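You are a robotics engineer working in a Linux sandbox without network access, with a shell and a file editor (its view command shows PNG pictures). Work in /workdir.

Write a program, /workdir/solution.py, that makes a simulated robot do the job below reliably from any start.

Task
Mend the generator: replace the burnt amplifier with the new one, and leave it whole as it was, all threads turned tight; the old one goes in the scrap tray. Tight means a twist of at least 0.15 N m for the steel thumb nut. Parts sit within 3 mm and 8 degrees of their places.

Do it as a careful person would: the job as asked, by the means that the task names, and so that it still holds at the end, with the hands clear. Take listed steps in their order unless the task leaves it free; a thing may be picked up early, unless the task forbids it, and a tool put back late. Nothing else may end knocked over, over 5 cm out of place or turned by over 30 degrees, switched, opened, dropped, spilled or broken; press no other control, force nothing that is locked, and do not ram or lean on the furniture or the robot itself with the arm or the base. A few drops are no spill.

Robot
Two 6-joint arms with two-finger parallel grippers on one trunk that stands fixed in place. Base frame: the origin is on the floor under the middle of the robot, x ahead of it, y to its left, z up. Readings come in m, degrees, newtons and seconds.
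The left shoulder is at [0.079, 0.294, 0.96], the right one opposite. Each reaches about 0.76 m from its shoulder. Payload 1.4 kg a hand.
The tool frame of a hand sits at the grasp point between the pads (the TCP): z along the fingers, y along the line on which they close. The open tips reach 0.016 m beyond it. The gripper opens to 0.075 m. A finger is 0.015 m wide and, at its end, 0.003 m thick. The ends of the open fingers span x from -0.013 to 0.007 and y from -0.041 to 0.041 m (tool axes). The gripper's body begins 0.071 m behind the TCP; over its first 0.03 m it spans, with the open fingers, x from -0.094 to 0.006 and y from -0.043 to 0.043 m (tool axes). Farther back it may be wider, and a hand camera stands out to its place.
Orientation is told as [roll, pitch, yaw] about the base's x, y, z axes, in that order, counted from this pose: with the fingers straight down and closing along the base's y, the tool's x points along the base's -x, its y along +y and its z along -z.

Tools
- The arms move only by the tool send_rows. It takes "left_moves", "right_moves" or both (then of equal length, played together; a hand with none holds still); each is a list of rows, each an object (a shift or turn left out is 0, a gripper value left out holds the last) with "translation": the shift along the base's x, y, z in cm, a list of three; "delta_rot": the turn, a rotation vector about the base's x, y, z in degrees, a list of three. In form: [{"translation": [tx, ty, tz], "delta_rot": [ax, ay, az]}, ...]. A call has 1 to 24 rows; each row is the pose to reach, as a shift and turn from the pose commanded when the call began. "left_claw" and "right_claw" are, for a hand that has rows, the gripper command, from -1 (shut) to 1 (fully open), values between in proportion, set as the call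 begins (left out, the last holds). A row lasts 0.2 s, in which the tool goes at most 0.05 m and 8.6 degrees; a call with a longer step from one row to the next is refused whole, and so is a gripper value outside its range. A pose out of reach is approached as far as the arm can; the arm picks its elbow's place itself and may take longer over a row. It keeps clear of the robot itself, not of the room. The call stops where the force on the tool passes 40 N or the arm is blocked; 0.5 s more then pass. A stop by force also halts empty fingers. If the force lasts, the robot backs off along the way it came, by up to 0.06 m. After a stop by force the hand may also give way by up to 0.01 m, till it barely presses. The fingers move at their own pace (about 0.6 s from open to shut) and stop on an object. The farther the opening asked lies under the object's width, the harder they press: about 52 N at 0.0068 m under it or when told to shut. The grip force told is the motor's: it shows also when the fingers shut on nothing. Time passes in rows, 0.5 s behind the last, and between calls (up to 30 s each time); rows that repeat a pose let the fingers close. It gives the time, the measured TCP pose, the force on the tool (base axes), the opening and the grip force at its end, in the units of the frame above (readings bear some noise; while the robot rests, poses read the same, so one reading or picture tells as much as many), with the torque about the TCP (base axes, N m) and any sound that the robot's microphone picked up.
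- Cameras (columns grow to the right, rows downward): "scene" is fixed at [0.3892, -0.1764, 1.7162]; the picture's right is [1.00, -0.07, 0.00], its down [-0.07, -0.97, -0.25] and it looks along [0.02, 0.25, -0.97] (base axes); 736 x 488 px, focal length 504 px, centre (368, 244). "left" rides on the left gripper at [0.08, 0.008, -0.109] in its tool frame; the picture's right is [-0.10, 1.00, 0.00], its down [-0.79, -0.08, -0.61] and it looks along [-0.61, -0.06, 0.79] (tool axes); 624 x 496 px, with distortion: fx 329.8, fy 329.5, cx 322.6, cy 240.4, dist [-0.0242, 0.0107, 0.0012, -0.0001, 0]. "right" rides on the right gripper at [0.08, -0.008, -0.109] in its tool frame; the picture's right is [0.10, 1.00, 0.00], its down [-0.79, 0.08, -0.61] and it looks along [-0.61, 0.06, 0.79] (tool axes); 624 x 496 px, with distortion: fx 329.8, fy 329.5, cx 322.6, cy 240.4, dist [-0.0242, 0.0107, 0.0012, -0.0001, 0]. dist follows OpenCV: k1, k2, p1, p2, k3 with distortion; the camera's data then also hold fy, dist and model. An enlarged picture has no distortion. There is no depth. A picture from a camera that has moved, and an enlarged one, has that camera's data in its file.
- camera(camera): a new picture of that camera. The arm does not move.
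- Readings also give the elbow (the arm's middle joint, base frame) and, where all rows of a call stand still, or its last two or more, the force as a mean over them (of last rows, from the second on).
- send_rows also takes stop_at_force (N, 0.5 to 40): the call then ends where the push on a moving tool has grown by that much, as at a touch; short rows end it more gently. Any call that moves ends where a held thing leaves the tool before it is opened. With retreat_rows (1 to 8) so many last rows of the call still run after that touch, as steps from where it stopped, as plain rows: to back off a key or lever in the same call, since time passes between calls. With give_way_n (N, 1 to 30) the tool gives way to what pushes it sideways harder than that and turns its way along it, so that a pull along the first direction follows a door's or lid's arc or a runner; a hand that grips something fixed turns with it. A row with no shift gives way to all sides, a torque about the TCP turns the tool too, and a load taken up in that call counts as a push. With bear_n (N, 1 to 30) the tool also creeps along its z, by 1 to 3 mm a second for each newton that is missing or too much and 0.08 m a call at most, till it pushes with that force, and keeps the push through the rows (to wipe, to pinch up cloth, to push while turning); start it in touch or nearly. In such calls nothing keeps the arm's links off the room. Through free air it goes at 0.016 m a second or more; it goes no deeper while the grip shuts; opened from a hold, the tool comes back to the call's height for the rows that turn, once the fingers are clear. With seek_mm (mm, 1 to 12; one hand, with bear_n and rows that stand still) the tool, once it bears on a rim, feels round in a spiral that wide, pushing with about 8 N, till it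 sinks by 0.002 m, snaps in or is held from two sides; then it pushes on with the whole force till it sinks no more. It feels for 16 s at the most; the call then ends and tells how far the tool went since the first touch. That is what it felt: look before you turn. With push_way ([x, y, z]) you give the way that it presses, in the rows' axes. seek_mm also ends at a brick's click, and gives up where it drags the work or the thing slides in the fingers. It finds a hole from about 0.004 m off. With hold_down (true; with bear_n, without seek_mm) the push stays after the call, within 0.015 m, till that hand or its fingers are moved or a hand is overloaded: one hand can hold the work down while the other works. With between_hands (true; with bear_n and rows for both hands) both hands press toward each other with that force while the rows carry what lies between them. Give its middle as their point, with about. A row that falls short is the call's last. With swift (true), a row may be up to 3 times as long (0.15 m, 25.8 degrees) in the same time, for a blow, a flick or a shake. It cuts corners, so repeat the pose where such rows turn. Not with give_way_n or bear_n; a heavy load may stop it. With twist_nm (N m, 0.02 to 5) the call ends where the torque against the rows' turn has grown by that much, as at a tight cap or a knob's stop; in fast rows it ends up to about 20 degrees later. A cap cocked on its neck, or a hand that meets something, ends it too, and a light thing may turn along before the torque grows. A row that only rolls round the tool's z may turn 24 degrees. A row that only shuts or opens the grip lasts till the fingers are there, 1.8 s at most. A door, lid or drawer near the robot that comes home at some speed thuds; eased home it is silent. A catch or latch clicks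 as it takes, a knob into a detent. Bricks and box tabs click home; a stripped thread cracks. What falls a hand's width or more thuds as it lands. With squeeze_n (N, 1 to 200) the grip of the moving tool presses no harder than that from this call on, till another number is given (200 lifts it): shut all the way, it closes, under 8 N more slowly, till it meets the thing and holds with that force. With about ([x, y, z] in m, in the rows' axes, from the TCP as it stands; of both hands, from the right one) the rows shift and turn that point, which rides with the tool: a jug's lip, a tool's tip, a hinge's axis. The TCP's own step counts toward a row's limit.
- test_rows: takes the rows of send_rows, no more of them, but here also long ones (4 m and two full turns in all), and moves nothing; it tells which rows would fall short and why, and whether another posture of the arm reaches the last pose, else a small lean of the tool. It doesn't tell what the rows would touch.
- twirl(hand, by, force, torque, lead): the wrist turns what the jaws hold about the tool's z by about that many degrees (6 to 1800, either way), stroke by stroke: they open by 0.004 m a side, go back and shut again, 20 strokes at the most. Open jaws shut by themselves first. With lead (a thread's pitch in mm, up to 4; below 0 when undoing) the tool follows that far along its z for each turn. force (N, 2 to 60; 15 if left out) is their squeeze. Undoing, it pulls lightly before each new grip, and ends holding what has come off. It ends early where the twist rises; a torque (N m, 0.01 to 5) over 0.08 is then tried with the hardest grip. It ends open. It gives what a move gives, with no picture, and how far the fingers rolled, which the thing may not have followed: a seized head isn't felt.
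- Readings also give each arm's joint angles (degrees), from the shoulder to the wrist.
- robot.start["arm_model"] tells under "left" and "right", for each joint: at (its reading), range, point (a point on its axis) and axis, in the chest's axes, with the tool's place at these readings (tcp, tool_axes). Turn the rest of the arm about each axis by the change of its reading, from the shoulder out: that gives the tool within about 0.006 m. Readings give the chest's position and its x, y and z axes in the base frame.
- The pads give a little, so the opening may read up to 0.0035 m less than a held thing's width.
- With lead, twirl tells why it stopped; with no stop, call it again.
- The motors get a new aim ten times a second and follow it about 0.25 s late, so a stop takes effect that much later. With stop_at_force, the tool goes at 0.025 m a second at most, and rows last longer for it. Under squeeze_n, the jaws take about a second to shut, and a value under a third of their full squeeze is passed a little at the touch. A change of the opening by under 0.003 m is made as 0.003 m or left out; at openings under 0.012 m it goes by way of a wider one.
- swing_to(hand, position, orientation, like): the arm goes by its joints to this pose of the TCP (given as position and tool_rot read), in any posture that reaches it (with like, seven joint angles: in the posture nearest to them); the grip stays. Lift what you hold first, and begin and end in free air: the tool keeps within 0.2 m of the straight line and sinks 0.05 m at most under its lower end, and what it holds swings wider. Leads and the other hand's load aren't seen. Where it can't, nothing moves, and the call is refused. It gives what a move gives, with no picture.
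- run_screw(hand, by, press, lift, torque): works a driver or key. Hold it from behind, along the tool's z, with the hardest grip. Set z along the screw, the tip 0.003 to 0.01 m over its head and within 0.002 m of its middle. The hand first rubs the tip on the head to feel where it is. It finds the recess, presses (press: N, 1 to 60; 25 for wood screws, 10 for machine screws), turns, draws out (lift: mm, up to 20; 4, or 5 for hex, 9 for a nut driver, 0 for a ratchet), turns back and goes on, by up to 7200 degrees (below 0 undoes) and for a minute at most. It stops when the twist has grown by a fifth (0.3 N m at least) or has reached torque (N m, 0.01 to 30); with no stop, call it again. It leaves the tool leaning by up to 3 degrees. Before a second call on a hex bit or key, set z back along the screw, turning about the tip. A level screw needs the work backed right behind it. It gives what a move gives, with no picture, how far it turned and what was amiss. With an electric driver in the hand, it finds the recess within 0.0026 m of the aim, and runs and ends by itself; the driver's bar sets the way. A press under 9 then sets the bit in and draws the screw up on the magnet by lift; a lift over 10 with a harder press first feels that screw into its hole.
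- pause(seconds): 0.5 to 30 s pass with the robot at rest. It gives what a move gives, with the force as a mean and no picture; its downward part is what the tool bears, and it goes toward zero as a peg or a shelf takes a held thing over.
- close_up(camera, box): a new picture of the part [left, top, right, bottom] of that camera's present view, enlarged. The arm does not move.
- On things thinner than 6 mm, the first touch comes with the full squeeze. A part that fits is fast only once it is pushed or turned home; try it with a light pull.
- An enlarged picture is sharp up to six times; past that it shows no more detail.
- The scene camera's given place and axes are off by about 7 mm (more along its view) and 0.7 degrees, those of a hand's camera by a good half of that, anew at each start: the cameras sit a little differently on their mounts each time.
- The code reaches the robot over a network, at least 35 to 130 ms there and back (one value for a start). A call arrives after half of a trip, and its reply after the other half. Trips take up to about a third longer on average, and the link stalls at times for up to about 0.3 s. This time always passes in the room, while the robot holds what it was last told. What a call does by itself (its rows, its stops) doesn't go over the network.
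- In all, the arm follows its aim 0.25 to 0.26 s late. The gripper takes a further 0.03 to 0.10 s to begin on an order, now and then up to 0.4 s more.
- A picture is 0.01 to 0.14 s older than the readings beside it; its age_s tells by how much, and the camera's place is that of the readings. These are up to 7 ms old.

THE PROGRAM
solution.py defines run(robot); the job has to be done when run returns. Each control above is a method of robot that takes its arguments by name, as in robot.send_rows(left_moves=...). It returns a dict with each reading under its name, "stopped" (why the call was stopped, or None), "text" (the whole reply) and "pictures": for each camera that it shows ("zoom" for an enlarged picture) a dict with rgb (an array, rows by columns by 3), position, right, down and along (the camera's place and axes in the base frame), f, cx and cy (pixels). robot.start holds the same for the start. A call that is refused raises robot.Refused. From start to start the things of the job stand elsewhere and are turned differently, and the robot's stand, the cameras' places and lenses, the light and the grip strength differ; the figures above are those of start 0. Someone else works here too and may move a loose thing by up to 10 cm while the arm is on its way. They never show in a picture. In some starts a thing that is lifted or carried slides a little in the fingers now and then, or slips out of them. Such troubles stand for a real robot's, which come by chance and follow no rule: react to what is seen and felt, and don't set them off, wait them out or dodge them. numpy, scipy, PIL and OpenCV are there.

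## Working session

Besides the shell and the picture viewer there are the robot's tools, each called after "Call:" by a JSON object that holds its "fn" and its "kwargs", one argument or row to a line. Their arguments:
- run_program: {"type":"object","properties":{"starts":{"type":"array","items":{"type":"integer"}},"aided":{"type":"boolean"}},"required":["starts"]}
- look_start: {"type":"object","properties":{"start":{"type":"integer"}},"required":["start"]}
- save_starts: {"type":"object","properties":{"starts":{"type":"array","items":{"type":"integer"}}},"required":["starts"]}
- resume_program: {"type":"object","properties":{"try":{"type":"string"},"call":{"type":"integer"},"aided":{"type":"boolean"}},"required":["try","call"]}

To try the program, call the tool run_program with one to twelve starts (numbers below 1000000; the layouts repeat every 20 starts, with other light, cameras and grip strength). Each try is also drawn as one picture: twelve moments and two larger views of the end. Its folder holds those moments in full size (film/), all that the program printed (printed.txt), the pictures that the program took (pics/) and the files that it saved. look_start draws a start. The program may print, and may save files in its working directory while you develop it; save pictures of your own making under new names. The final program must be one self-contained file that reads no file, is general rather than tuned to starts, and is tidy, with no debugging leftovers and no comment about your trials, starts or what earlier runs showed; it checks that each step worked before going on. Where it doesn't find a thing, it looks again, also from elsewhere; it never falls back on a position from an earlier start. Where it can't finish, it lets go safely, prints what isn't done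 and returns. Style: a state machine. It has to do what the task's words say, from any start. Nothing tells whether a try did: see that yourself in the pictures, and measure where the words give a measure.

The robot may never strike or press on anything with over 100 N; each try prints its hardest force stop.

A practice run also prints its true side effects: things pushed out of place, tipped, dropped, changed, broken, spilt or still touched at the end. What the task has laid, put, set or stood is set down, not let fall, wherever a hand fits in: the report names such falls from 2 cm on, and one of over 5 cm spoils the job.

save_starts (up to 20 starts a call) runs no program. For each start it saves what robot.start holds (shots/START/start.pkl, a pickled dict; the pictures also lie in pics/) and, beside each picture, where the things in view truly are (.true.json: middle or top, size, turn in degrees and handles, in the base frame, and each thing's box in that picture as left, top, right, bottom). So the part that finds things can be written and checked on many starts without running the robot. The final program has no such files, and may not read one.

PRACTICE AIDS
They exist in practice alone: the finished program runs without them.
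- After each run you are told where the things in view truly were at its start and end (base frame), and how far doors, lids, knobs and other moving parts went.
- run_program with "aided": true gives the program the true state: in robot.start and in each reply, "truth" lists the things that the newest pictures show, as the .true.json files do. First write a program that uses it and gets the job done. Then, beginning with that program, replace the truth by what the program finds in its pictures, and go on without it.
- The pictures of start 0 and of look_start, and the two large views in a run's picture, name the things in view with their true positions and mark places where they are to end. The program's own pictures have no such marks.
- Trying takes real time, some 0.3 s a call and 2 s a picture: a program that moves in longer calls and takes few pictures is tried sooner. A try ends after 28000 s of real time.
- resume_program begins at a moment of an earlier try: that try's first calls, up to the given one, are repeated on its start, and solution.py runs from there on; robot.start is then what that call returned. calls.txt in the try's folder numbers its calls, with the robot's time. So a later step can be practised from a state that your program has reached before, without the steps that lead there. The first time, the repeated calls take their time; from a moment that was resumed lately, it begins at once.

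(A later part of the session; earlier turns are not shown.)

```bash
cd /workdir; cat src/c_vision.py src/e_bench.py
```

```text
# ------------------------------------------------------------------------------------ vision

class Picture:
    """A picture, the pose of its camera and the pixels that the hand hides."""

    def __init__(self, data):
        self.image = cv2.GaussianBlur(np.asarray(data["rgb"], np.float32), (0, 0), 0.7)
        self.size = np.array(self.image.shape[1::-1])
        self.focal = np.array([data["f"], data.get("fy", data["f"])])
        self.centre = np.array([data["cx"], data["cy"]]) - 0.5
        self.distortion = data.get("dist", np.zeros(5))
        self.pose = frame(1000 * np.array(data["position"]) - MAT_LEVEL * UP,
                          square_axes([data["right"], data["down"], data["along"]]))
        self.hidden = np.zeros(self.image.shape[:2], np.uint8)

    def pixels(self, points):
        """Where points of the world lie in the picture."""
        local = (points - self.pose[:3, 3]) @ self.pose[:3, :3]
        x, y = np.moveaxis(local[..., :2] / np.maximum(local[..., 2:], 1), -1, 0)
        k1, k2, p1, p2, k3 = self.distortion
        r2 = np.minimum(x * x + y * y, 2.5)
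        scale = 1 + r2 * (k1 + r2 * (k2 + r2 * k3))
        bent = np.stack([x * scale + 2 * p1 * x * y + p2 * (r2 + 2 * x * x),
                         y * scale + p1 * (r2 + 2 * y * y) + 2 * p2 * x * y], -1)
        return np.clip(bent * self.focal + self.centre, -2e4, 2e4)

    def box_round(self, points, margin):
        """The part of the picture, in its own proportions, that holds the points."""
        pixels = self.pixels(points)
        low, high = pixels.min(0) - margin, pixels.max(0) + margin
        half = self.size / 2 * np.clip(((high - low) / self.size).max(), 1 / 6, 1)
        middle = np.clip((low + high) / 2, half, self.size - half)
        return [int(round(v)) for v in (*(middle - half), *(middle + half))]

    def hide(self, solid):
        hull = cv2.convexHull(np.round(self.pixels(solid)).astype(np.int32))
        cv2.fillConvexPoly(self.hidden, hull, 1)
        cv2.polylines(self.hidden, [hull], True, 1, 5)

    def shows(self, pixels):
        inside = ((pixels > 3) & (pixels < self.size - 4)).all(-1)
        column, row = np.moveaxis(np.clip(np.round(pixels).astype(int), 0, self.size - 1), -1, 0)
        return inside & (self.hidden[row, column] == 0)

    def colours(self, pixels):
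        x, y = np.moveaxis(pixels.astype(np.float32), -1, 0)
        return cv2.remap(self.image, x, y, cv2.INTER_LINEAR, borderMode=cv2.BORDER_REPLICATE)

    def squarely(self, points):
        """Logarithms of the colours at a grid of points; NaN where they are not in view."""
        pixels = self.pixels(points)
        return np.where(self.shows(pixels)[..., None], np.log(self.colours(pixels) + 6), np.nan)


def grid(cells, step):
    """Level points round the origin, indexed by y and x."""
    offsets = np.arange(-cells, cells + 1) * float(step)
    return np.stack([*np.meshgrid(offsets, offsets), np.zeros((len(offsets),) * 2)], -1)


def search(picture, patches, span, around, radius, yaws, allowed=None):
    """Slides and turns a shape in the plane of a pose; gives the best score and the pose for it."""
    step = span / 2
    cells = int(radius / step)
    border = int((length(patches[:, :2], axis=1).max() + span) / step) + 2
    planes = {z: picture.squarely(carry(around, grid(cells + border, step) + z * UP)) for z in set(patches[:, 2])}
    layers = {key: planes[key[0]] @ np.float32(key[1:]) if any(key[1:]) else planes[key[0]]
              for key in {(row[2], *row[9:]) for row in patches}}
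    places = grid(cells, step)
    barred = 0 if allowed is None else 2.0 * ~allowed(carry(around, places))
    best = (-np.inf, around)
    for yaw in yaws:
        sides = [np.round((patches[:, :3] + s * span * patches[:, 3:6]) @ turn(yaw * UP).T / step)
                 .astype(int)[:, :2] + border for s in (-1, 1)]
        total = np.zeros(places.shape[:2], np.float32)
        for row, *pair in zip(patches, *sides):
            inner, outer = (layers[(row[2], *row[9:])][y:y + len(places), x:x + len(places)] for x, y in pair)
            contrast = inner - outer if row[9:].any() else length(inner - outer, axis=2)
            total += np.nan_to_num(np.tanh(2.5 * contrast), copy=False)
        total = total / len(patches) - barred
        cell = np.unravel_index(total.argmax(), total.shape)
        if total[cell] > best[0]:
            best = (total[cell], around @ level(places[cell], yaw))
    return best


def trace_edges(picture, pose, edges, reach):
    """For each edge of a shape: the best match across it, that direction, and whether one was found."""
    pixels, ahead, outside = (picture.pixels(carry(pose, edges[:, :3] + 0.1 * way))
                              for way in (0, edges[:, 6:9], edges[:, 3:6]))
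    along = (ahead - pixels) / (length(ahead - pixels, axis=1, keepdims=True) + 1e-9)
    across = along[:, ::-1] * (1, -1)
    across *= np.sign((across * (outside - pixels)).sum(1, keepdims=True))
    offsets = np.arange(-reach - 2, reach + 2.01, 0.5)
    samples = pixels[:, None] + offsets[:, None] * across[:, None]
    profile = sum(picture.colours(samples + side * along[:, None]) for side in (-1.5, 0, 1.5)) / 3
    fall, offsets = profile[:, :-4] - profile[:, 4:], offsets[2:-2]
    strength = np.where(edges[:, 9:].any(1)[:, None], (fall * edges[:, None, 9:]).sum(2),
                        length(fall, axis=2) / 1.7)
    peak = (strength >= np.roll(strength, 1, 1)) & (strength > np.roll(strength, -1, 1))
    merit = (peak * strength * np.exp(-0.5 * (offsets / reach) ** 2))[:, 2:-2]
    best, each = merit.argmax(1) + 2, np.arange(len(edges))
    before, top, after = (strength[each, best + k] for k in (-2, 0, 2))
    offset = offsets[best] + np.clip(0.5 * (before - after) / np.minimum(before - 2 * top + after, -1e-6), -1, 1)
    matches = pixels + offset[:, None] * across
    return matches, across, (merit.max(1) > 4) & picture.shows(matches)


@dataclass
class Fit:
    pose: np.ndarray
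    matched: float          # share of the edges in view that lie on an edge of the picture
    seen: float             # share of the edges that are in view

    @property
    def good(self):
        return self.matched > 0.55 and self.seen > 0.25


def fit(picture, outline, guess, reach, doubt, rough=0.25):
    """Fits a shape to the picture's edges.

    reach: how far (mm) its edges may lie from the guess. doubt: how far each of the three shifts
    and three turns, in the shape's own axes, is expected to be off.
    """
    scale = picture.focal[0] / length(picture.pose[:3, 3] - guess[:3, 3])
    grain = max(1.0, rough * scale)
    prior = np.diag(1 / np.square(np.array(doubt, float)))
    change, pose = np.zeros(6), guess
    trials = np.vstack([np.zeros(6), 1e-3 * np.eye(6)])
    for span in np.geomspace(max(reach * scale, 2 * grain), 2 * grain, 6):
        edges = outline(carry(invert(pose), picture.pose[None, :3, 3])[0])
        matches, across, found = trace_edges(picture, pose, edges, span)
        for sharpness in (2, 3, 4, 5):
            pixels = picture.pixels(carry(guess @ nudge(change + trials), edges[:, :3]))
            misses = ((pixels - matches) * across).sum(2)
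            slopes = (misses[1:] - misses[0]) / 1e-3
            weights = found / (1 + (misses[0] / max(0.6 * grain, span / sharpness)) ** 2) ** 2 / grain ** 2
            change = change - np.linalg.solve((slopes * weights) @ slopes.T + prior,
                                              slopes @ (weights * misses[0]) + prior @ change)
        pose = guess @ nudge(change)
    in_view = picture.shows(pixels[0])
    return Fit(pose, (found & in_view & (abs(misses[0]) < grain)).sum() / max(in_view.sum(), 1), in_view.mean())


# ------------------------------------------------------------------------------------- bench

@dataclass(eq=False)
class Thing:
    name: str
    kind: Kind
    seat: tuple = None          # its place in the generator
    fitted: bool = False
    pose: np.ndarray = None     # in the world, while it lies loose
    grip: np.ndarray = None     # in the tool frame, while it is held


class Generator:
    """The case and whatever is fitted on top of it, as one thing."""

    name, fitted = "generator", False

    def __init__(self, cover, knobs, nuts):
        self.cover, self.parts = cover, [cover, *knobs, *nuts]
        self.pose = self.grip = None

    def outline(self, eye):
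        return np.vstack([shifted(part.kind.outline(eye - part.seat), part.seat) for part in self.parts if part.fitted])

    @property
    def kind(self):
        if not self.cover.fitted:
            return OPEN_CASE
        return replace(OPEN_CASE, period=360, outline=self.outline, patches=shifted(COVER.patches, COVER_SEAT), span=7)


class Bench:
    """What is known of the things on the bench, and the looking that keeps it true."""

    MIDDLE, CELL, CELLS = np.array([400.0, 50.0, 0.0]), 4.0, 130    # of the map of the mat

    def __init__(self, robot):
        self.robot = robot
        self.arms = [Arm(robot, side) for side in ("left", "right")]
        self.cover = Thing("cover", COVER, COVER_SEAT, True)
        self.knobs = [Thing(f"{name} knob", KNOB, seat, True) for name, seat in zip(("pitch", "volume"), KNOB_SEATS)]
        self.nuts = [Thing(f"{name} nut", NUT, seat, True) for name, seat in zip(("left", "right"), NUT_SEATS)]
        self.burnt = Thing("burnt amplifier", BURNT_AMPLIFIER, AMPLIFIER_SEAT, True)
        self.new = Thing("new amplifier", NEW_AMPLIFIER, AMPLIFIER_SEAT)
        self.tray = Thing("scrap tray", TRAY)
        self.generator = Generator(self.cover, self.knobs, self.nuts)
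        self.things = [self.generator, self.cover, *self.knobs, *self.nuts, self.burnt, self.new, self.tray]
        self.cells = self.MIDDLE + grid(self.CELLS, self.CELL)
        self.bare = np.zeros(self.cells.shape[:2], bool)    # where the mat itself was seen
        self.overview = None                                # the last whole picture of the scene
        self.working = None                                 # the arm that is over the bench

    def seat_of(self, thing):
        return self.generator.pose @ frame(thing.seat)

    def pose_of(self, thing):
        return self.seat_of(thing) if thing.fitted else thing.pose

    def standing(self, but=None):
        """The things that stand on the bench by themselves."""
        return [thing for thing in self.things
                if thing is not but and not thing.fitted and thing.pose is not None and thing.grip is None]

    def nearest_arm(self, pose):
        return min(self.arms, key=lambda arm: length(pose[:2, 3] - arm.foot))

    # ---- the map of the mat

    def lookup(self, layer, points):
        index = np.round((points - self.MIDDLE)[..., :2] / self.CELL).astype(int) + self.CELLS
        column, row = np.moveaxis(np.clip(index, 0, 2 * self.CELLS), -1, 0)
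        return layer[row, column]

    def footprint(self, pose, size):
        return (abs(carry(invert(pose), self.cells)[..., :2]) < np.array(size[:2]) / 2).all(-1)

    def depth_in(self, layer):
        """For each cell, how far it lies inside the marked ones."""
        return self.CELL * cv2.distanceTransform(layer.astype(np.uint8), cv2.DIST_L2, 5)

    def beyond_mat(self):
        """For each cell, how far it lies outside the mat."""
        mat = np.full(self.bare.shape, not self.bare.any(), np.uint8)
        if self.bare.any():
            cv2.fillConvexPoly(mat, cv2.convexHull(cv2.findNonZero(self.bare.astype(np.uint8))), 1)
        return self.depth_in(mat == 0)

    def chart(self, picture):
        """Adds to the map what has the colour of the mat round the generator and hangs together with it."""
        colours = picture.squarely(self.cells)
        under = self.footprint(self.generator.pose, OPEN_CASE.size)
        sample = colours[(self.bare | self.footprint(self.generator.pose, (260, 200))) & ~under]
        sample = sample[np.isfinite(sample[:, 0])]
        if len(sample) < 100:
            return
        off = np.nan_to_num(colours - np.median(sample, 0), nan=9)
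        alike = (np.ptp(off, axis=-1) < 0.13) & (abs(off.mean(-1)) < 0.55)
        alike = cv2.morphologyEx(alike.astype(np.uint8), cv2.MORPH_OPEN, np.ones((3, 3), np.uint8))
        near = self.footprint(self.generator.pose, np.add(OPEN_CASE.size, 16))
        labels = cv2.connectedComponents((alike | self.bare | near).astype(np.uint8))[1]
        self.bare = labels == labels[under][0]

    # ---- points of view

    def scene(self, around=None):
        """A picture from the fixed camera; with points of the world, an enlarged one of these."""
        if around is None:
            self.overview = Picture(self.robot.camera(camera="scene")["pictures"]["scene"])
            return self.overview
        box = self.overview.box_round(around, 12)
        return Picture(self.robot.close_up(camera="scene", box=box)["pictures"]["zoom"])

    def view(self, arm, around=None):
        picture = arm.picture(around)
        if arm.held is not None:
            picture.hide(carry(arm.pose @ arm.held.grip, box_corners(arm.held.kind.size)))
        return picture

    def vantage(self, arm, point, height, swing=0.0):
        """A pose of the hand from which its camera looks outwards at a point."""
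        out = point[:2] - arm.foot
        place = arm.foot + out / length(out) * np.clip(length(out) - 10, 210, 500 - 0.6 * height)
        return hand_down((*place, height), arm.bearing(point) + swing)

    def lookouts(self, arm):
        """Poses from which an arm sees the bench: from close to its foot, then all round the generator."""
        side = np.sign(arm.foot[1])
        poses = [level((*arm.foot, 0), -bearing * side) @ hand_down((210, 0, 200)) for bearing in (50, 0)]
        if self.generator.pose is not None:
            poses += [self.vantage(arm, self.generator.pose[:3, 3], 170, swing) for swing in (0, -55, 55, -100, 100)]
        return poses

    def rest(self, arm):
        """Takes an arm back and to its own side, out of the way."""
        side = np.sign(arm.foot[1])
        pose = hand_down((*(arm.foot + (130, 150 * side)), 205), 49 * side)
        if length(arm.pose[:3, 3] - pose[:3, 3]) > 50:
            arm.travel(pose)

    def employ(self, arm):
        """Makes room for an arm, and pins down its offsets by three views of the generator."""
        for other in self.arms:
            if other is not arm:
                self.rest(other)
        self.working = arm
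        if self.generator.pose is not None:
            for height, swing in ((160, 0), (135, 45), (135, -45))[arm.looks:]:
                arm.travel(self.vantage(arm, self.generator.pose[:3, 3], height, swing), opening=70)
                self.chart(self.sight(arm))

    # ---- the generator, which also tells each arm where its hand is

    def sight(self, arm, disturbed=False):
        """Looks at the generator from the hand. That corrects the hand's pose, or else, where the
        generator may have moved or plainly has, the generator's."""
        generator, kind = self.generator, self.generator.kind
        picture = self.view(arm)
        found = fit(picture, kind.outline, generator.pose, 5, [3, 3, 3, 1, 1, 1])
        if arm.looks < 2 or disturbed or not found.good:
            guess = search(picture, kind.patches, kind.span, generator.pose, 140, range(-45, 46, 3))[1]
            found = fit(picture, kind.outline, guess, 10, [15, 15, 20, 5, 5, 5])
        if not found.good:
            raise Trouble("the generator is not in view")
        surprise = gap(found.pose, generator.pose)
        if arm.looks >= 3 and (disturbed or length(surprise[:2]) > 5 or abs(surprise[5]) > 1.5):
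            generator.pose = on_mat(found.pose)
        correction = generator.pose @ invert(found.pose)
        arm.learn(correction @ arm.pose)
        picture.pose = correction @ picture.pose
        return picture

    # ---- loose, fitted and held things

    def match(self, picture, kind, guess, doubt):
        """Fits a thing. An amplifier's fins repeat, so its neighbouring positions are tried too."""
        starts = (0, -2, 2, -4, 4) if kind.reach < 2 else (0,)
        doubt = np.multiply(doubt, (1, 1, 1, 1, 1, 1 if kind.period else 0.001))
        fits = [fit(picture, kind.outline, guess @ frame((x, 0, 0)), kind.reach, doubt, kind.rough) for x in starts]
        return max(fits, key=lambda found: found.matched)

    def measure(self, look, thing, guess, leeway=1.0):
        """Takes the exact pose of a loose thing from an enlarged picture, if it is near the guess."""
        kind = thing.kind
        picture = look(carry(guess, box_corners(np.add(kind.size, (16, 16, 0)))))
        guess = search(picture, kind.patches, kind.span, guess, 8, range(-9, 10, 3) if kind.period else [0])[1]
        found = self.match(picture, kind, guess, leeway * np.array([5, 5, 3, .7, .7, 6]))
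        if found.good:
            thing.pose = level(found.pose[:3, 3], yaw_of(found.pose))
        return found.good

    def detect(self, look, picture, thing, around, radius, leeway=1.0):
        """Searches a picture for a loose thing, and checks the likeliest places enlarged."""
        kind, rejected, beyond = thing.kind, [], self.beyond_mat()
        for other in self.standing(but=thing):
            picture.hide(carry(other.pose, box_corners(other.kind.size)))

        def allowed(places):
            apart = [length(places - place, axis=-1) > kind.size[1] / 2 for place in rejected]
            return np.all([self.lookup(beyond, places) < 40, *apart], 0)

        yaws = np.arange(-kind.period / 2, kind.period / 2, 6) if kind.period else [0]
        while len(rejected) < 4:
            score, guess = search(picture, kind.patches, kind.span, around, radius, yaws, allowed)
            if score < 0.22:
                break
            if self.measure(look, thing, guess, leeway):
                return True
            rejected.append(guess[:3, 3])
        return False

    def find(self, thing):
        """Looks over the whole bench for a thing, with one camera after the other."""
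        around = level(self.MIDDLE, 0 if thing.pose is None else yaw_of(thing.pose))
        if self.detect(self.scene, self.scene(), thing, around, 400, 2):
            return
        for arm in sorted(self.arms, key=lambda arm: -arm.looks):
            self.employ(arm)
            for pose in self.lookouts(arm):
                arm.travel(pose, opening=70)
                if self.detect(partial(self.view, arm), self.view(arm), thing, around, 400, 2 if arm.looks else 7):
                    return
            self.rest(arm)
            if self.detect(self.scene, self.scene(), thing, around, 400, 2):
                return
        raise Trouble(f"the {thing.name} is nowhere to be seen")

    def inspect(self, arm, thing):
        """Measures a loose thing from above; it may have been moved since it was last seen."""
        for swing in (0, 50):
            height = 85 if thing.kind.size[0] < 50 else 125
            arm.travel(self.vantage(arm, thing.pose[:3, 3], height + swing, swing))
            if self.detect(partial(self.view, arm), self.view(arm), thing, on_mat(thing.pose), 140):
                return
        self.find(thing)
        raise Trouble(f"the {thing.name} was not where it had been")

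    def offset_of(self, arm, thing):
        """How far a part in the generator is from its seat; None if it is not seen there."""
        seat = self.seat_of(thing)
        picture = self.view(arm, carry(seat, box_corners(np.add(thing.kind.size, (12, 12, 0)))))
        found = self.match(picture, thing.kind, seat, [.5, .5, 4, 1, 1, 1])
        return gap(found.pose, seat) if found.good else None

    def regard(self, arm):
        """Measures how the held thing sits in the fingers."""
        kind, guess = arm.held.kind, arm.pose @ arm.held.grip
        picture = arm.picture(carry(guess, box_corners(np.add(kind.size, (12, 12, 0)))))
        doubt = [3, 3, 3, 2, 2, 2]
        found = self.match(picture, kind, guess, doubt)
        if not found.good:
            guess = search(picture, kind.patches, kind.span, guess, 15, [0])[1]
            found = self.match(picture, kind, guess, np.multiply(doubt, 3))
        if found.good:
            arm.held.grip = invert(arm.pose) @ found.pose
        return found.good
```

```bash
cd /workdir; cat src/f_plan.py src/g_hands.py
```

```text
# ---------------------------------------------------------------------------------- planning

def grasps(kind, leaning):
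    """Poses of the hand, in a thing's frame, in which it holds the thing; and for each of them
    those from which it can shut on it, as the pads set a slightly slanting thing straight."""
    yaws = (0, 180) if kind.period == 180 and kind.width < 30 else range(0, 360, 15)
    yaw, pitch = np.array(list(product(yaws, range(-42, 43, 7) if leaning else (0,))), float).T
    roll = np.array((0, -7, 7, -14, 14) if leaning and len(yaws) == 2 else (0,), float)
    lift = lambda angle, half: np.outer(half * abs(np.sin(np.radians(angle))), UP)
    tips = hand_down(kind.hold - TIP * UP + lift(pitch, 6), yaw) @ frame(axes=turn(np.outer(pitch, (0, 1, 0))))
    slanting = frame(lift(roll, kind.width / 2)) @ tips[:, None] @ frame(axes=turn(np.outer(roll, (1, 0, 0))))
    return tips @ frame(-TIP * UP), slanting @ frame(-TIP * UP)


class Planner:
    """Chooses arms, grasps and places by their cost; what cannot be done costs NEVER."""

    NEVER = 1000.0
    RELAY = 45.0                # of laying a thing down on its way and taking it anew
    CROSSBAR = 135.0            # the robot's own beam overhangs the bench up to this x
    NEAREST = 190.0             # that the grasp point comes to its arm's foot

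    def __init__(self, bench):
        self.bench = bench

    def obstacles(self, target, seated):
        """Pose, size and corner radius of what stands in the way of a hand at the target."""
        bench, solids = self.bench, []
        for part in bench.generator.parts:
            if part is bench.cover and target is bench.generator or seated and (part is target or not part.fitted):
                continue
            if part is bench.cover:
                solids.append((bench.seat_of(part) @ frame((*BOSS, 0)), (48, 48, 17), 24))
            else:
                solids.append((bench.seat_of(part), part.kind.size, part.kind.size[0] / 2))
        for thing in () if seated else bench.standing(but=target):
            x, y, z = thing.kind.size
            if thing is bench.tray:
                solids += [(thing.pose @ frame((s * (x / 2 - 2), 0, 0)), (4, y, z), 0) for s in (-1, 1)]
                solids += [(thing.pose @ frame((0, s * (y / 2 - 2), 0)), (x, 4, z), 0) for s in (-1, 1)]
            else:
                solids.append((thing.pose, (x, y, min(z, NUT_SEATS[0][2])), 0))
        return solids

    def reach(self, arm, poses):
        """Degrees to spare in the arm's joints, and the turn of its wrist."""
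        joints, room = arm.posture(arm.reading_at(poses, 1))
        return np.where(length(poses[..., :2, 3] - arm.foot, axis=-1) < self.NEAREST, -90, room), joints[..., 5]

    def cost(self, arm, poses, target, seated=False):
        """Of taking the open hand down to each of the poses."""
        shape, poses = poses.shape[:-2], poses.reshape(-1, 4, 4)
        costs = np.full(len(poses), self.NEVER)
        near = np.flatnonzero(length(poses[:, :2, 3] - arm.foot, axis=1) < 520 + 5 * lean_of(poses))
        if len(near):
            room, wrist = self.reach(arm, np.array([poses[near], aloft(poses[near])]))
            room, wrist = room.min(0), wrist[0]
            near, room, wrist = near[room > 1], room[room > 1], wrist[room > 1]
            costs[near] = (lean_of(poses[near]) + 0.04 * abs(wrist) + np.maximum(12 - room, 0)
                           + self.crowding(poses[near], target, seated))
        return np.minimum(costs, self.NEVER).reshape(shape)

    def crowding(self, poses, target, seated):
        bench = self.bench
        points = carry(poses, np.unique(hand_points(target.kind.opening).round(), axis=0))
        clearance = np.minimum(points[..., 0] - self.CROSSBAR, points[..., 2] + 6).min(-1)
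        for pose, size, radius in self.obstacles(target, seated):
            local = carry(invert(pose), points)
            beside = length(np.maximum(abs(local[..., :2]) - np.array(size[:2]) / 2 + radius, 0), axis=-1) - radius
            clearance = np.minimum(clearance, np.maximum(beside, local[..., 2] - size[2]).min(-1))
        low_over_unknown = ((points[..., 2] < 9) & ~bench.lookup(bench.bare, points)).any(-1)
        astray = np.maximum(bench.lookup(bench.beyond_mat(), points).max(-1) - 30, 0)
        return np.where(clearance < 1, self.NEVER, 4 * np.maximum(7 - clearance, 0) + 12 * low_over_unknown + astray / 5)

    def setting(self, arm, thing, holds, goals, seated):
        """Cost of setting a thing at each of the goals (poses, penalties) with each hold."""
        costs = np.full((len(holds), len(goals[0])), self.NEVER)
        usable = lean_of(holds) < (6 if seated else 90)
        costs[usable] = self.cost(arm, goals[0] @ holds[usable, None], thing, seated) + goals[1]
        return costs

    def taking(self, thing, arms, onward=None):
        """The best arm and grasp for a thing; onward: for each arm, what each hold costs later."""
        holds, approaches = grasps(thing.kind, leaning=True)
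        usable = lean_of(approaches) < (1 if thing.fitted else 90)
        costs = np.full((len(arms), *usable.shape), self.NEVER)
        for cost, arm in zip(costs, arms):
            cost[usable] = self.cost(arm, self.bench.pose_of(thing) @ approaches[usable], thing, thing.fitted)
            cost += 8 * (arm is not self.bench.working)
            if onward is not None:
                cost += np.minimum(onward[arm], self.RELAY + np.min(list(onward.values())))[:, None]
        if costs.min() >= self.NEVER:
            raise Trouble(f"no hand can get at the {thing.name}")
        index, hold, slant = np.unravel_index(costs.argmin(), costs.shape)
        return arms[index], holds[hold], approaches[hold, slant]

    def free_spots(self, thing, margin, yaws, keep_free=()):
        """Poses on the bare mat where a thing has that margin all round."""
        bench = self.bench
        free = bench.bare.copy()
        for pose, size in [*keep_free, *((other.pose, other.kind.size) for other in bench.standing(but=thing))]:
            free &= ~bench.footprint(pose, size)
        depth = bench.depth_in(free)
        places = bench.cells[::4, ::4][depth[::4, ::4] > margin]
        spots = level(places[:, None], np.array(yaws, float)).reshape(-1, 4, 4)
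        points = (grid(5, 0.1) * thing.kind.size).reshape(-1, 3)
        return spots[bench.lookup(depth, carry(spots, points)).min(-1) > margin]

    def parking(self, arm, thing, grasp, onward=None):
        """Where to lay a thing that the arm holds in that grasp; onward: the next arm and its grasp."""
        bench, keep_free = self.bench, []
        if thing is not bench.cover and bench.cover.fitted:
            spot = self.parking(arm, bench.cover, hand_down(COVER.hold))
            keep_free.append((spot, np.add(COVER.size, 24)))
        for margin in (28, 18, 9) if thing is not bench.cover else (16, 8):
            spots = self.free_spots(thing, margin, range(0, 360, 30), keep_free)
            away = sum(length(spots[:, :2, 3] - pose[:2, 3], axis=1) for pose in (bench.generator.pose, arm.pose))
            spots, away = spots[np.argsort(away)[:2400]], np.sort(away)[:2400]
            costs = self.cost(arm, spots @ grasp, thing) + away / 20
            if onward is not None:
                costs += self.cost(onward[0], spots @ onward[1], thing)
            if len(spots) and costs.min() < self.NEVER:
                return spots[costs.argmin()]
        raise Trouble(f"there is no room for the {thing.name}")

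    def seats(self, thing):
        """The poses in which a part is at home; a knob is best put back as it was turned."""
        yaws = np.arange(0, 360, thing.kind.period or 30)
        turned = np.minimum(yaws, 360 - yaws) if thing.kind is KNOB else 0 * yaws
        return self.bench.seat_of(thing) @ level((0, 0, 0), yaws), np.minimum(turned, 30)

    def tray_places(self):
        """Poses for the burnt amplifier on the floor of the tray, and what speaks against each."""
        offsets = [(0, 0), (-12, 0), (12, 0), (0, -9), (0, 9)]
        x, y, yaw, tilt = np.array([(*offset, yaw, tilt) for offset, yaw, tilt
                                    in product(offsets, range(0, 360, 30), (0, -11, 11, -22, 22))], float).T
        height = TRAY_FLOOR + BURNT_AMPLIFIER.size[0] / 2 * abs(np.sin(np.radians(tilt)))
        places = level(np.column_stack([x, y, height]), yaw) @ frame(axes=turn(np.outer(tilt, (0, 1, 0))))
        return on_mat(self.bench.tray.pose) @ places, abs(tilt) / 2 + np.hypot(x, y) / 2

    def stroke_range(self, arm, place):
        """The widest sweep of the hand's yaw about a point."""
        yaws = arm.bearing(place) + np.arange(-130, 131, 2.0)
        barred = np.flatnonzero(np.r_[True, self.reach(arm, hand_down(place, yaws))[0] < 6, True])
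        widest = np.diff(barred).argmax()
        if barred[widest + 1] - barred[widest] < 30:
            raise Trouble("a nut is out of reach")
        return yaws[barred[widest]], yaws[barred[widest + 1] - 2]

    def workplace(self, arm):
        """The nearest pose of the generator at which the arm can turn both nuts freely."""
        generator = self.bench.generator
        spots = np.concatenate([[generator.pose], self.free_spots(generator, 10, [yaw_of(generator.pose)])])
        places = carry(spots, np.add(NUT_SEATS, NUT.hold))
        room = self.reach(arm, hand_down(places, arm.bearing(places)))[0].min(-1)
        if room[0] > 10:
            return generator.pose
        return spots[np.argmin(length(spots[:, :2, 3] - generator.pose[:2, 3], axis=1) + 20 * np.maximum(18 - room, 0))]


# ------------------------------------------------------------------------------------ skills

class Hands:
    """What the arms do with things. Each skill checks its outcome and raises Trouble if it failed."""

    TIGHT = 0.30                # N m as read at the wrist, which includes the wrist's own friction
    MOST_STROKES = 24
    TRIALS = [(0, 0, 0), (0, 0, 0), (.7, 0, 0), (-.7, 0, 0), (0, .7, 0), (0, -.7, 0)]

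    def __init__(self, bench):
        self.bench, self.planner = bench, Planner(bench)

    # ---- taking and laying

    def approach(self, arm, thing, grasp):
        """Brings the open fingers round a thing, looking once more on the way and at the end."""
        bench = self.bench

        def look():
            if thing.fitted or thing is bench.generator:
                bench.sight(arm)
            elif not bench.measure(partial(bench.view, arm), thing, thing.pose) and lean_of(grasp) < 12:
                raise Trouble(f"the {thing.name} has been moved")
            return bench.pose_of(thing) @ grasp

        arm.travel(raised(bench.pose_of(thing) @ grasp, 24), True, thing.kind.opening)
        goal = look()
        if length((goal - arm.pose)[:2, 3]) > 3:
            arm.settle(raised(goal, 22), 2)
        arm.settle(goal, 1.5)
        goal = look()
        miss = length((goal - arm.pose)[:3, 3])
        if miss > 6:
            raise Trouble(f"the fingers did not get round the {thing.name}")
        if miss > 2:
            arm.settle(goal, 1.5)

    def shut_on(self, arm, thing, hold, squeeze=200):
        grip = invert(hold)
        grip[::2, 3] = (invert(arm.pose) @ self.bench.pose_of(thing))[::2, 3]
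        arm.grip(0, squeeze)
        if abs(arm.opening - thing.kind.width) > 3:
            arm.grip(thing.kind.opening)
            raise Trouble(f"the fingers missed the {thing.name}")
        arm.held, thing.grip = thing, grip

    def let_go(self, arm):
        thing, arm.held = arm.held, None
        thing.grip = None
        arm.grip(thing.kind.opening)

    def check_hold(self, arm):
        if not arm.holding:
            raise Trouble(f"the {arm.held.name} slipped out of the fingers")

    def take(self, thing, onward=None):
        """Picks a thing up, or pulls it out of its seat; gives the arm that holds it."""
        arm = self.planner.taking(thing, self.bench.arms, onward)[0]
        self.bench.employ(arm)
        if not thing.fitted:
            self.bench.inspect(arm, thing)
        _, hold, grasp = self.planner.taking(thing, [arm], onward)
        self.approach(arm, thing, grasp)
        self.shut_on(arm, thing, hold)
        if thing.fitted:
            self.pull_out(arm)
        return arm

    def pull_out(self, arm):
        thing, start = arm.held, arm.pose
        if thing.kind.push > 5:
            arm.ease(start, 5, -12)
        if arm.pose[2, 3] < start[2, 3] + thing.kind.entry + 5:
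            arm.ease(raised(start, thing.kind.entry + 10), 3, -1)
        self.check_hold(arm)
        if arm.pose[2, 3] < start[2, 3] + thing.kind.entry:
            raise Trouble(f"the {thing.name} does not come off")
        thing.fitted = False

    def lay(self, arm, place):
        """Sets the held thing down gently."""
        thing = arm.held
        arm.travel(raised(place, 14 + 14 * (thing is self.bench.burnt)) @ invert(thing.grip))
        self.check_hold(arm)
        self.bench.regard(arm)
        goal = place @ invert(thing.grip)
        arm.ease(goal, 4, 2)
        self.check_hold(arm)
        if arm.pose[2, 3] > goal[2, 3] + 7:
            raise Trouble(f"something is in the way of the {thing.name}")
        thing.pose = on_mat(arm.pose @ thing.grip)
        self.let_go(arm)
        arm.go(raised(goal, 30), 15)

    def park(self, arm, onward=None):
        self.lay(arm, self.planner.parking(arm, arm.held, invert(arm.held.grip), onward))

    def fetch(self, thing, goals, seated):
        """Gets a thing into a hand that can set it at one of the goals, if need be by way of the
        mat; gives the arm and that goal."""
        planner, holds = self.planner, grasps(thing.kind, leaning=True)[0]
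        onward = {arm: planner.setting(arm, thing, holds, goals, seated).min(1) for arm in self.bench.arms}
        best = min(onward, key=lambda arm: onward[arm].min() + 8 * (arm is not self.bench.working))
        if onward[best].min() >= planner.NEVER:
            raise Trouble(f"no hand reaches the place for the {thing.name}")
        for _ in range(3):
            arm = self.take(thing, onward)
            costs = planner.setting(arm, thing, invert(thing.grip)[None], goals, seated)[0]
            if costs.min() < onward[best].min() + planner.RELAY + 10:
                return arm, goals[0][costs.argmin()]
            self.park(arm, (best, holds[onward[best].argmin()]))
        raise Trouble(f"the {thing.name} cannot be held as needed")

    # ---- fitting

    def insert(self, thing):
        """Fetches a part and slides it onto its studs or into its sockets; gives the arm, which still holds it."""
        bench, kind = self.bench, thing.kind
        arm, seat = self.fetch(thing, self.planner.seats(thing), seated=True)
        seat = invert(bench.generator.pose) @ seat
        hand_at = lambda height, offset=0: raised(bench.generator.pose @ frame(offset * np.ones(3)) @ seat, height) @ invert(thing.grip)
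        look = (lambda: None) if thing is bench.cover else partial(bench.sight, arm)
        arm.travel(hand_at(kind.entry + 10), calm=True)
        for offset in np.array(self.TRIALS):
            self.check_hold(arm)
            look()
            bench.regard(arm)
            stroke = arm.shoulder_stroke()
            for _ in range(3):
                start = frame(3 * stroke[:3] / stroke[2]) @ hand_at(kind.entry, offset)
                arm.ease(start)
                look()
                miss = (start - arm.pose)[:3, 3]
                if length(miss[:2]) < 0.5 and abs(miss[2]) < 1.5:
                    break
            arm.send(moved(arm.command, np.outer((.5, 1, 1.5, 1.5, 2, 2.5, 2.5), stroke)))
            arm.ease(hand_at(kind.entry - 4), 2, min(kind.push, 6))
            miss = (arm.pose - hand_at(0))[:3, 3]
            if miss[2] < kind.entry - 2 and length(miss[:2]) < 2.5:
                arm.ease(hand_at(0), 4, kind.push)
                self.check_hold(arm)
                return arm
            arm.ease(hand_at(kind.entry + 8), 4, -1)
        raise Trouble(f"the {thing.name} does not go in")

    def fit_part(self, thing):
        arm = self.insert(thing)
        arm.ease(arm.pose, 8, 0)
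        thing.fitted = True
        self.let_go(arm)
        arm.go(raised(arm.pose, 30), 15)
        self.bench.sight(arm)
        offset = self.bench.offset_of(arm, thing)
        if offset is None or length(offset[:3]) > 2:
            raise Trouble(f"the {thing.name} is not at home")

    # ---- the nuts

    def regrip(self, arm, nut, start, squeeze):
        """Opens, turns the hand back to the start of a stroke, and shuts on the nut again."""
        arm.held = nut.grip = None
        by = (yaw_of(start) - arm.bearing(start[:3, 3]) + 180) % 360 - (yaw_of(arm.pose) - arm.bearing(start[:3, 3]) + 180) % 360
        rows = list(arm.aim(arm.rolling(hand_down(start[:3, 3], yaw_of(start) - by), by, 22)))
        arm.send([arm.command] * 3 + rows + arm.ending(rows[-1], True), NUT.opening, swift=True, squeeze_n=200)
        if length((start - arm.pose)[:3, 3]) > 2:
            arm.settle(start, 1.5)
        self.shut_on(arm, nut, hand_down(NUT.hold), squeeze)

    def unscrew(self, nut):
        """Turns a nut off its stud; gives the arm that holds it."""
        bench = self.bench
        arm = bench.nearest_arm(bench.generator.pose)
        bench.employ(arm)
        low, high = self.planner.stroke_range(arm, carry(bench.seat_of(nut), [NUT.hold])[0])
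        self.approach(arm, nut, hand_down(NUT.hold, low - yaw_of(bench.generator.pose)))
        self.shut_on(arm, nut, hand_down(NUT.hold), 30)
        rise = (high - low) / 360 * THREAD_PITCH
        for stroke in range(self.MOST_STROKES):
            start = hand_down(carry(bench.seat_of(nut), [NUT.hold])[0] + min(stroke * rise, 5) * UP, low)
            if stroke:
                self.regrip(arm, nut, start, 30)
            height = arm.pose[2, 3]
            poses = arm.rolling(start, high - low, 18, rise)
            arm.send([*arm.aim(poses), *arm.aim(poses[[-1] * 4], (0, -4, -7, -7))], swift=True)
            self.check_hold(arm)
            if arm.pose[2, 3] > height + 4:
                nut.fitted = False
                arm.grip(0)
                return arm
        raise Trouble(f"the {nut.name} does not come off")

    def screw_on(self, nut):
        raise NotImplementedError

    # ---- the generator as a whole

    def shift_generator(self, goal, within):
        """Skims the closed generator over the mat by its speaker."""
        bench, generator = self.bench, self.bench.generator
        for _ in range(4):
            miss = gap(goal, generator.pose)
            if length(miss[:2]) < within and abs(miss[5]) < within:
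                return
            arm, hold, grasp = self.planner.taking(generator, [bench.nearest_arm(generator.pose)])
            bench.employ(arm)
            self.approach(arm, generator, grasp)
            self.shut_on(arm, generator, hold)
            arm.ease(raised(arm.pose, 8), 4, -self.WEIGHT)
            end = goal @ invert(generator.grip)
            end = frame(arm.ease(raised(end, 8), 6, -self.WEIGHT) * (1, 1, 0)) @ end
            arm.ease(raised(end, -4), 3, -self.WEIGHT)
            arm.ease(arm.pose, 4, 0)
            generator.pose = on_mat(arm.pose @ generator.grip)
            self.let_go(arm)
            arm.go(raised(arm.pose, 40), 15)
            bench.sight(arm, disturbed=True)
        raise Trouble("the generator does not get to its place")

    WEIGHT = 13.0
```

```bash
cd /workdir; cat src/h_job.py dev/hook.py dev/env.py dev/mk.sh dev/y1.py dev/t_plan.py
```

```text
# --------------------------------------------------------------------------------------- job

class State(Enum):
    SURVEY = "find the things"
    DRAW_NEAR = "bring the generator within reach"
    PULL_KNOBS = "pull off the knobs"
    UNDO_NUTS = "undo the nuts"
    LIFT_COVER = "lift off the cover"
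    SCRAP_AMPLIFIER = "lay the burnt amplifier in the scrap tray"
    FIT_AMPLIFIER = "plug in the new amplifier"
    FIT_COVER = "put the cover on"
    TIGHTEN_NUTS = "turn the nuts on tight"
    FIT_KNOBS = "push the knobs on"
    PUT_BACK = "put the generator back in its place"
    DONE = "done"


class Job:
    """The state machine. The method of each state does what is left of its step and gives the next state."""

    ATTEMPTS = 6

    def __init__(self, robot):
        self.robot = robot
        self.bench = Bench(robot)
        self.hands = Hands(self.bench)
        self.state = State.SURVEY
        self.failures = Counter()
        self.home = None                # where the generator stood before it was drawn near

    def run(self):
        while self.state is not State.DONE:
            try:
                self.recover()
                self.state = getattr(self, self.state.name.lower())()
            except (Trouble, self.robot.Refused) as trouble:
                print(f"Trouble in '{self.state.value}': {trouble}.")
                self.failures[self.state] += 1
                if self.failures[self.state] >= self.ATTEMPTS:
                    break
        for arm in self.bench.arms:
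            self.bench.rest(arm)

    def recover(self):
        """Empties the hands, so that every state begins alike."""
        for arm in self.bench.arms:
            thing = arm.held
            if thing is None:
                continue
            if arm.holding and not thing.fitted and thing is not self.bench.generator:
                self.hands.park(arm)
            else:
                thing.pose = on_mat(arm.pose @ thing.grip)
                self.hands.let_go(arm)

    def survey(self):
        bench = self.bench
        if bench.generator.pose is None:
            bench.find(bench.generator)
        bench.generator.pose = on_mat(bench.generator.pose)
        arm = bench.nearest_arm(bench.generator.pose)
        bench.employ(arm)
        for pose in bench.lookouts(arm)[4::-1]:
            arm.travel(pose)
            picture = bench.view(arm)
            for thing in bench.standing():
                picture.hide(carry(thing.pose, box_corners(thing.kind.size)))
            bench.chart(picture)
            for thing in (bench.tray, bench.new):
                if thing.pose is None:
                    bench.detect(partial(bench.view, arm), picture, thing, level(bench.MIDDLE), 400, 2)
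        for thing in (bench.tray, bench.new):
            if thing.pose is None:
                bench.find(thing)
        return State.DRAW_NEAR

    def draw_near(self):
        generator = self.bench.generator
        goal = self.hands.planner.workplace(self.bench.nearest_arm(generator.pose))
        if goal is not generator.pose:
            self.home = generator.pose if self.home is None else self.home
            self.hands.shift_generator(goal, 10)
        return State.PULL_KNOBS

    def pull_knobs(self):
        for knob in self.bench.knobs:
            if knob.fitted:
                self.hands.park(self.hands.take(knob))
        return State.UNDO_NUTS

    def undo_nuts(self):
        for nut in self.bench.nuts:
            if nut.fitted:
                self.hands.park(self.hands.unscrew(nut))
        return State.LIFT_COVER

    def lift_cover(self):
        if self.bench.cover.fitted:
            self.hands.park(self.hands.take(self.bench.cover))
        return State.SCRAP_AMPLIFIER

    def scrap_amplifier(self):
        bench, hands = self.bench, self.hands
        arm = bench.nearest_arm(bench.tray.pose)
        bench.employ(arm)
        bench.inspect(arm, bench.tray)
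        hands.lay(*hands.fetch(bench.burnt, hands.planner.tray_places(), seated=False))
        return State.FIT_AMPLIFIER

    def fit_amplifier(self):
        self.hands.fit_part(self.bench.new)
        return State.FIT_COVER

    def fit_cover(self):
        self.hands.fit_part(self.bench.cover)
        return State.TIGHTEN_NUTS

    def tighten_nuts(self):
        for nut in self.bench.nuts:
            self.hands.screw_on(nut)
        return State.FIT_KNOBS

    def fit_knobs(self):
        for knob in self.bench.knobs:
            if not knob.fitted:
                self.hands.fit_part(knob)
        return State.PUT_BACK

    def put_back(self):
        if self.home is not None:
            self.hands.shift_generator(self.home, 4)
        return State.DONE


def run(robot):
    Job(robot).run()


# ===================== development harness (not part of the solution) =====================
import pickle, os, sys, time, traceback, glob, io
np.set_printoptions(precision=1,suppress=True,linewidth=220)
ROBOT=None; DEPTH=[0]; DETAIL=set(); STOP_AT=None; PICS=[]; KEEP_PICS=True
def log(*a):
    with open('log.txt','a') as f: print(f'#{ROBOT.n:<4d}{ROBOT.t:5.0f}s'+' '*DEPTH[0] if ROBOT else '',*a,file=f)
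class Proxy:
    def __init__(s,robot,n=0):
        s._r=robot; s.start=robot.start; s.Refused=robot.Refused; s.n=n; s.t=0; s.truth={}; s.last=None
    def __getattr__(s,k):
        if k.startswith('_'): raise AttributeError(k)
        f=getattr(s._r,k)
        def g(**kw):
            r=f(**kw); s.n+=1; s.t=r.get('time',s.t); s.last=r
            if r.get('truth'):
                s.truth={}
                for t in r['truth']:
                    if 'centre' in t: s.truth.setdefault(t['name'],[]).append(t)
            if k=='send_rows':
                x=[l for l in r['text'].split('\n') if not l.startswith(('left','right','time','chest','stops so far')) and l.strip()]
                if x: log('!!',' | '.join(x)[:200])
            return r
        return g
def six(T,ref=np.eye(4)): return gap(invert(ref)@T,np.eye(4))
def G(): return JOB.bench.generator.pose if JOB.bench.generator.pose is not None else np.eye(4)
def where(arm):
    T=invert(G())@arm.pose; t=arm.held
    s=f"hand{T[:3,3]} y{yaw_of(T):.0f} l{lean_of(T):.0f} F{arm.force} Mz{arm.torque[2]:.2f} op{arm.opening:.1f}"
    if t is not None and getattr(t,'seat',None) is not None:
        g=six(arm.pose@t.grip,JOB.bench.seat_of(t))
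        if length(g[:3])<45:
            P=invert(JOB.bench.seat_of(t))@arm.pose@t.grip; s+=f' part{g[:3]} tilt{P[:2,2]*57.3} y{yaw_of(P):.1f}'
    return s
def tru(name,ref=None):
    ref=G() if ref is None else ref
    return [(np.round(carry(invert(ref),[np.array(t['centre'])*1000-MAT_LEVEL*UP])[0]).astype(int).tolist(),round(t['yaw']-float(yaw_of(ref))),t['tilt']) for t in ROBOT.truth.get(name,[])]
def brief(x):
    if isinstance(x,Arm): return x.side[0].upper()
    if isinstance(x,(Thing,Generator)): return x.name
    if isinstance(x,np.ndarray) and x.shape==(4,4): T=invert(G())@x; return f'G{T[:3,3].round().astype(int)}y{yaw_of(T):.0f}l{lean_of(T):.0f}'
    if isinstance(x,np.ndarray) and x.size<=6: return str(x)
    if isinstance(x,tuple): return '('+','.join(brief(v) for v in x)+')'
    if isinstance(x,(bool,np.bool_,int,str,State,type(None))): return str(x)
    if isinstance(x,float): return f'{x:.1f}'
    return '.'
def wrap(cls,name,before=False,after=None):
    f=getattr(cls,name)
    def g(self,*a,**k):
        if before: log(name,*[brief(x) for x in a])
        DEPTH[0]+=before; t0=time.process_time()
        try: r=f(self,*a,**k)
        finally: DEPTH[0]-=before
        if after:
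            s=after(self,r,*a,**k)
            if s: log(name+':',s)
        return r
    setattr(cls,name,g)
for n in ('take','insert','unscrew','screw_on','shift_generator','lay','pull_out','fit_part'): wrap(Hands,n,True)
for n in ('find','inspect'): wrap(Bench,n,True)
wrap(Hands,'shut_on',after=lambda s,r,arm,*a,**k:where(arm))
wrap(Planner,'taking',after=lambda s,r,t,*a:f'{r[0].side} yaw{yaw_of(r[2]):.0f} lean{lean_of(r[2]):.0f}')
wrap(Bench,'measure',after=lambda s,r,look,t,guess,*a:f'{t.name} {r} m={LAST[0].matched:.2f} s={LAST[0].seen:.2f} G{six(LAST[0].pose,G())} d{(LAST[0].pose-guess)[:3,3]}')
wrap(Bench,'regard',after=lambda s,r,arm:f'{r} m={LAST[0].matched:.2f} s={LAST[0].seen:.2f} grip{arm.held.grip[:3,3]} tilt{arm.held.grip[:2,2]*57.3} moved{gap(LAST[0].pose,LAST[1])}')
wrap(Bench,'offset_of',after=lambda s,r,arm,t:f'{t.name} {r} m={LAST[0].matched:.2f} s={LAST[0].seen:.2f}')
wrap(Arm,'send',after=lambda s,r,*a,**k:where(s) if any(f.name in DETAIL for f in traceback.extract_stack()) and not any(f.name in('take','lay') and f.name not in DETAIL for f in traceback.extract_stack()) else None)
LAST=[None,None]
_match=Bench.match
def match(self,picture,kind,guess,doubt):
    f=_match(self,picture,kind,guess,doubt); LAST[:]=f,guess
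    if KEEP_PICS: keep_pic('match',picture,kind,guess,f)
    return f
Bench.match=match
def keep_pic(tag,picture,kind=None,guess=None,found=None):
    name=next((k for k,v in globals().items() if v is kind and k.isupper()),None)
    d=dict(picture.__dict__); d['image']=np.clip(d['image'].round(),0,255).astype(np.uint8)
    os.makedirs('seen',exist_ok=True); pickle.dump((tag,d,name,guess,found and found.pose,G()),open(f'seen/{ROBOT.n:04d}_{tag}.pkl','wb'))
_chart=Bench.chart
def chart(self,picture): keep_pic('chart',picture); _chart(self,picture)
Bench.chart=chart
_learn=Arm.learn
def learn(self,seen):
    g=gap(seen,self.pose); _learn(self,seen)
    if self.looks<=3 or length(g[:3])>2.5 or length(g[3:])>1 or any(f.name in DETAIL for f in traceback.extract_stack()) and not any(f.name=='take' for f in traceback.extract_stack()): log(f'sight {self.side[0]} surprise',g,where(self) if self.held else '')
Arm.learn=learn
class Out(pickle.Pickler):
    def persistent_id(s,o):
        if isinstance(o,Proxy): return 'ROBOT'
        if isinstance(o,State): return 'State.'+o.name
        if isinstance(o,(type,Kind)):
            return next((k for k,v in globals().items() if v is o and (isinstance(o,Kind) or o in (Job,Bench,Hands,Planner,Arm,Thing,Generator,Picture))),None)
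class In(pickle.Unpickler):
    def persistent_load(s,k): return eval(k)
def checkpoint(tag):
    b=JOB.bench; saved=[(p,p.image,p.hidden) for p in [b.overview]+[a.whole_view for a in b.arms] if p is not None]
    for p,_,_ in saved: p.image=p.hidden=None
    with open(f'ck_{ROBOT.n}.pkl','wb') as f: Out(f).dump((ROBOT.n,JOB))
    for p,i,h in saved: p.image,p.hidden=i,h
    log('=====',tag)
class Halt(Exception): pass
_recover=Job.recover
def recover(self):
    checkpoint(self.state.name)
    if self.state.name==STOP_AT: raise Halt()
    _recover(self)
Job.recover=recover
for n in ('unscrew','screw_on','fit_part'):
    def mk(n,f):
        def g(self,t):
            if not os.path.exists(f'ck_{ROBOT.n}.pkl'): checkpoint(n+' '+t.name)
            return f(self,t)
        return g
    setattr(Hands,n,mk(n,getattr(Hands,n)))
_print=print
def print(*a,**k):
    if 'file' not in k: log('PRINT',*a)
    _print(*a,**k)
RESUME=None
def begin(robot):
    global ROBOT,JOB
    ROBOT=Proxy(robot)
    if RESUME: ROBOT.n,JOB=In(open('/workdir/runs/'+RESUME,'rb')).load()
    else: JOB=Job(ROBOT)
    return JOB
def run(robot):
    try: begin(robot).run(); checkpoint('END')
    except Halt: pass
    except Exception: log(traceback.format_exc())
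import glob
for f in sorted(glob.glob('/workdir/src/[a-z]_*.py')): exec(compile(open(f).read(),f,'exec'))
import pickle,os,sys,time
np.set_printoptions(precision=1,suppress=True,linewidth=220)
def pic_of(d):
    p=Picture.__new__(Picture); p.__dict__.update(d); p.image=p.image.astype(np.float32); return p
def seen(run,n):
    tag,d,name,guess,found,G=pickle.load(open(glob.glob(f'/workdir/runs/{run}/seen/{n:04d}_*.pkl')[0],'rb')); return pic_of(d),globals().get(name),guess,found,G
class In(pickle.Unpickler):
    def persistent_load(s,k): return None if k=='ROBOT' else eval(k)
def ck(run,n=None):
    n=n if n is not None else max(int(f.split('_')[-1][:-4]) for f in glob.glob(f'/workdir/runs/{run}/ck_*.pkl'))
    return In(open(f'/workdir/runs/{run}/ck_{n}.pkl','rb')).load()[1]
def drawfit(p,outline,pose,sc=1,text=''):
    im=np.clip((p.image[...,::-1]/255)**.7*255,0,255).astype(np.uint8).copy(); im[p.hidden>0]//=2
    im=cv2.resize(im,None,fx=sc,fy=sc)
    if outline is not None:
      e=outline(carry(invert(pose),p.pose[None,:3,3])[0]); g=max(1,.25*p.focal[0]/length(p.pose[:3,3]-pose[:3,3]))
      m,a,f=trace_edges(p,pose,e,2*g); px=p.pixels(carry(pose,e[:,:3])); r=((px-m)*a).sum(1)
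      for u,ok,rr in zip(px,f,r):
        if abs(u).max()<3000: cv2.circle(im,tuple(np.round(((u+.5)*sc-.5)*16).astype(int)),24,(0,255,0) if ok and abs(rr)<g else (0,0,255),-1,cv2.LINE_AA,4)
    cv2.putText(im,text,(4,20),0,.7,(0,255,255),2,cv2.LINE_AA)
    return im
def sheet(ims,cols,name='/workdir/view/m.png',sc=1):
    h=max(i.shape[0] for i in ims);w=max(i.shape[1] for i in ims)
    ims=[np.pad(i,((0,h-i.shape[0]),(0,w-i.shape[1]),(0,0))) for i in ims]; ims+=[ims[0]*0]*(-len(ims)%cols)
    cv2.imwrite(name,cv2.resize(np.vstack([np.hstack(ims[i:i+cols]) for i in range(0,len(ims),cols)]),None,fx=sc,fy=sc,interpolation=cv2.INTER_AREA))
def rectified(p,ref,z,half=30,s=8):
    g=(np.arange(int(2*half*s))+.5)/s-half
    P=np.stack(np.broadcast_arrays(g[None,:],-g[:,None],float(z)),-1)
    im=np.clip((p.colours(p.pixels(carry(ref,P)))[...,::-1]/255)**.6*255,0,255).astype(np.uint8).copy()
    for k in range(-int(half//5)*5,int(half)+1,5):
        q=int((k+half)*s); im[q-1:q,::6]=(0,255,255); im[::6,q-1:q]=(0,255,255)
    return im
def drawmap(b,text=''):
    im=np.repeat((60+120*b.bare)[...,None],3,2).astype(np.uint8)
    for t in b.standing(): im[b.footprint(t.pose,t.kind.size)]=(0,0,255) if t is b.new else (0,160,255) if t is b.tray else (200,160,0)
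    im=cv2.resize(im[::-1],None,fx=1.6,fy=1.6,interpolation=cv2.INTER_NEAREST); cv2.putText(im,text,(4,20),0,.7,(0,255,255),2); return im
#!/bin/sh
cd /workdir; cat src/[a-z]_*.py > solution.py; if [ -n "$1" ]; then cat dev/hook.py "$@" >> solution.py; fi; python3 -m py_compile solution.py
DETAIL={'shift_generator','insert','fit_part','unscrew','pull_out'}
Job.tighten_nuts=lambda s:State.FIT_KNOBS
Job.ATTEMPTS=2
exec(open('/workdir/dev/env.py').read())
import json
class R: pass
for s in map(int,sys.argv[1:]):
    r=R(); r.start=pickle.load(open(f'shots/{s}/start.pkl','rb')); b=Bench(r); P=Planner(b)
    d={}
    for t in json.load(open(f'shots/{s}/pics/000_scene.true.json'))['things']:
        if 'centre' in t: d.setdefault(t['name'],level((t['centre'][0]*1000,t['centre'][1]*1000,0),t['yaw']))
    M=d['repair work board']; G=b.generator.pose=M@frame((0,-20,0)); b.bare=b.footprint(M,(680,320))
    b.new.pose=d['amplifier']; b.tray.pose=d.get('scrap tray',G@level((255,40,0)))
    f=lambda T:(lambda T:f'G{T[:2,3].round().astype(int)}y{yaw_of(T):.0f}l{lean_of(T):.0f}')(invert(G)@T)
    arm=b.working=b.nearest_arm(G); t0=time.time(); W=P.workplace(arm); b.generator.pose=W
    o=[s,'work',f(W),[np.diff(P.stroke_range(arm,carry(b.seat_of(n),[NUT.hold])[0]))[0].item().__round__() for n in b.nuts]]
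    for t in [*b.knobs,*b.nuts,b.cover]:
        a,h,g=P.taking(t,b.arms); t.fitted=False; t.pose=P.parking(a,t,h); o+=[a.side[0],f(t.pose)]
    print(*o,f'{time.time()-t0:.0f}s'); o=[]
    for t,goals,seated in ((b.burnt,P.tray_places(),False),(b.new,P.seats(b.new),True)):
        holds=grasps(t.kind,True)[0]; on={a:P.setting(a,t,holds,goals,seated).min(1) for a in b.arms}
        best=min(on,key=lambda a:on[a].min()+8*(a is not b.working)); o+=['\n    ',t.name,[round(on[a].min()) for a in b.arms]]
        for k in range(3):
            a,h,g=P.taking(t,b.arms,on); b.working=a; o+=['| take',a.side[0],f'l{lean_of(g):.0f}']; t.fitted=False; t.pose=None
            c=P.setting(a,t,h[None],goals,seated)[0]
            if c.min()<on[best].min()+P.RELAY+10: t.pose=goals[0][c.argmin()]; o+=['set',f(t.pose),'hand',f(t.pose@h),round(c.min())]; break
            t.pose=P.parking(a,t,h,(best,holds[on[best].argmin()])); o+=['park',f(t.pose)]
    print(*o,f'{time.time()-t0:.0f}s')
```

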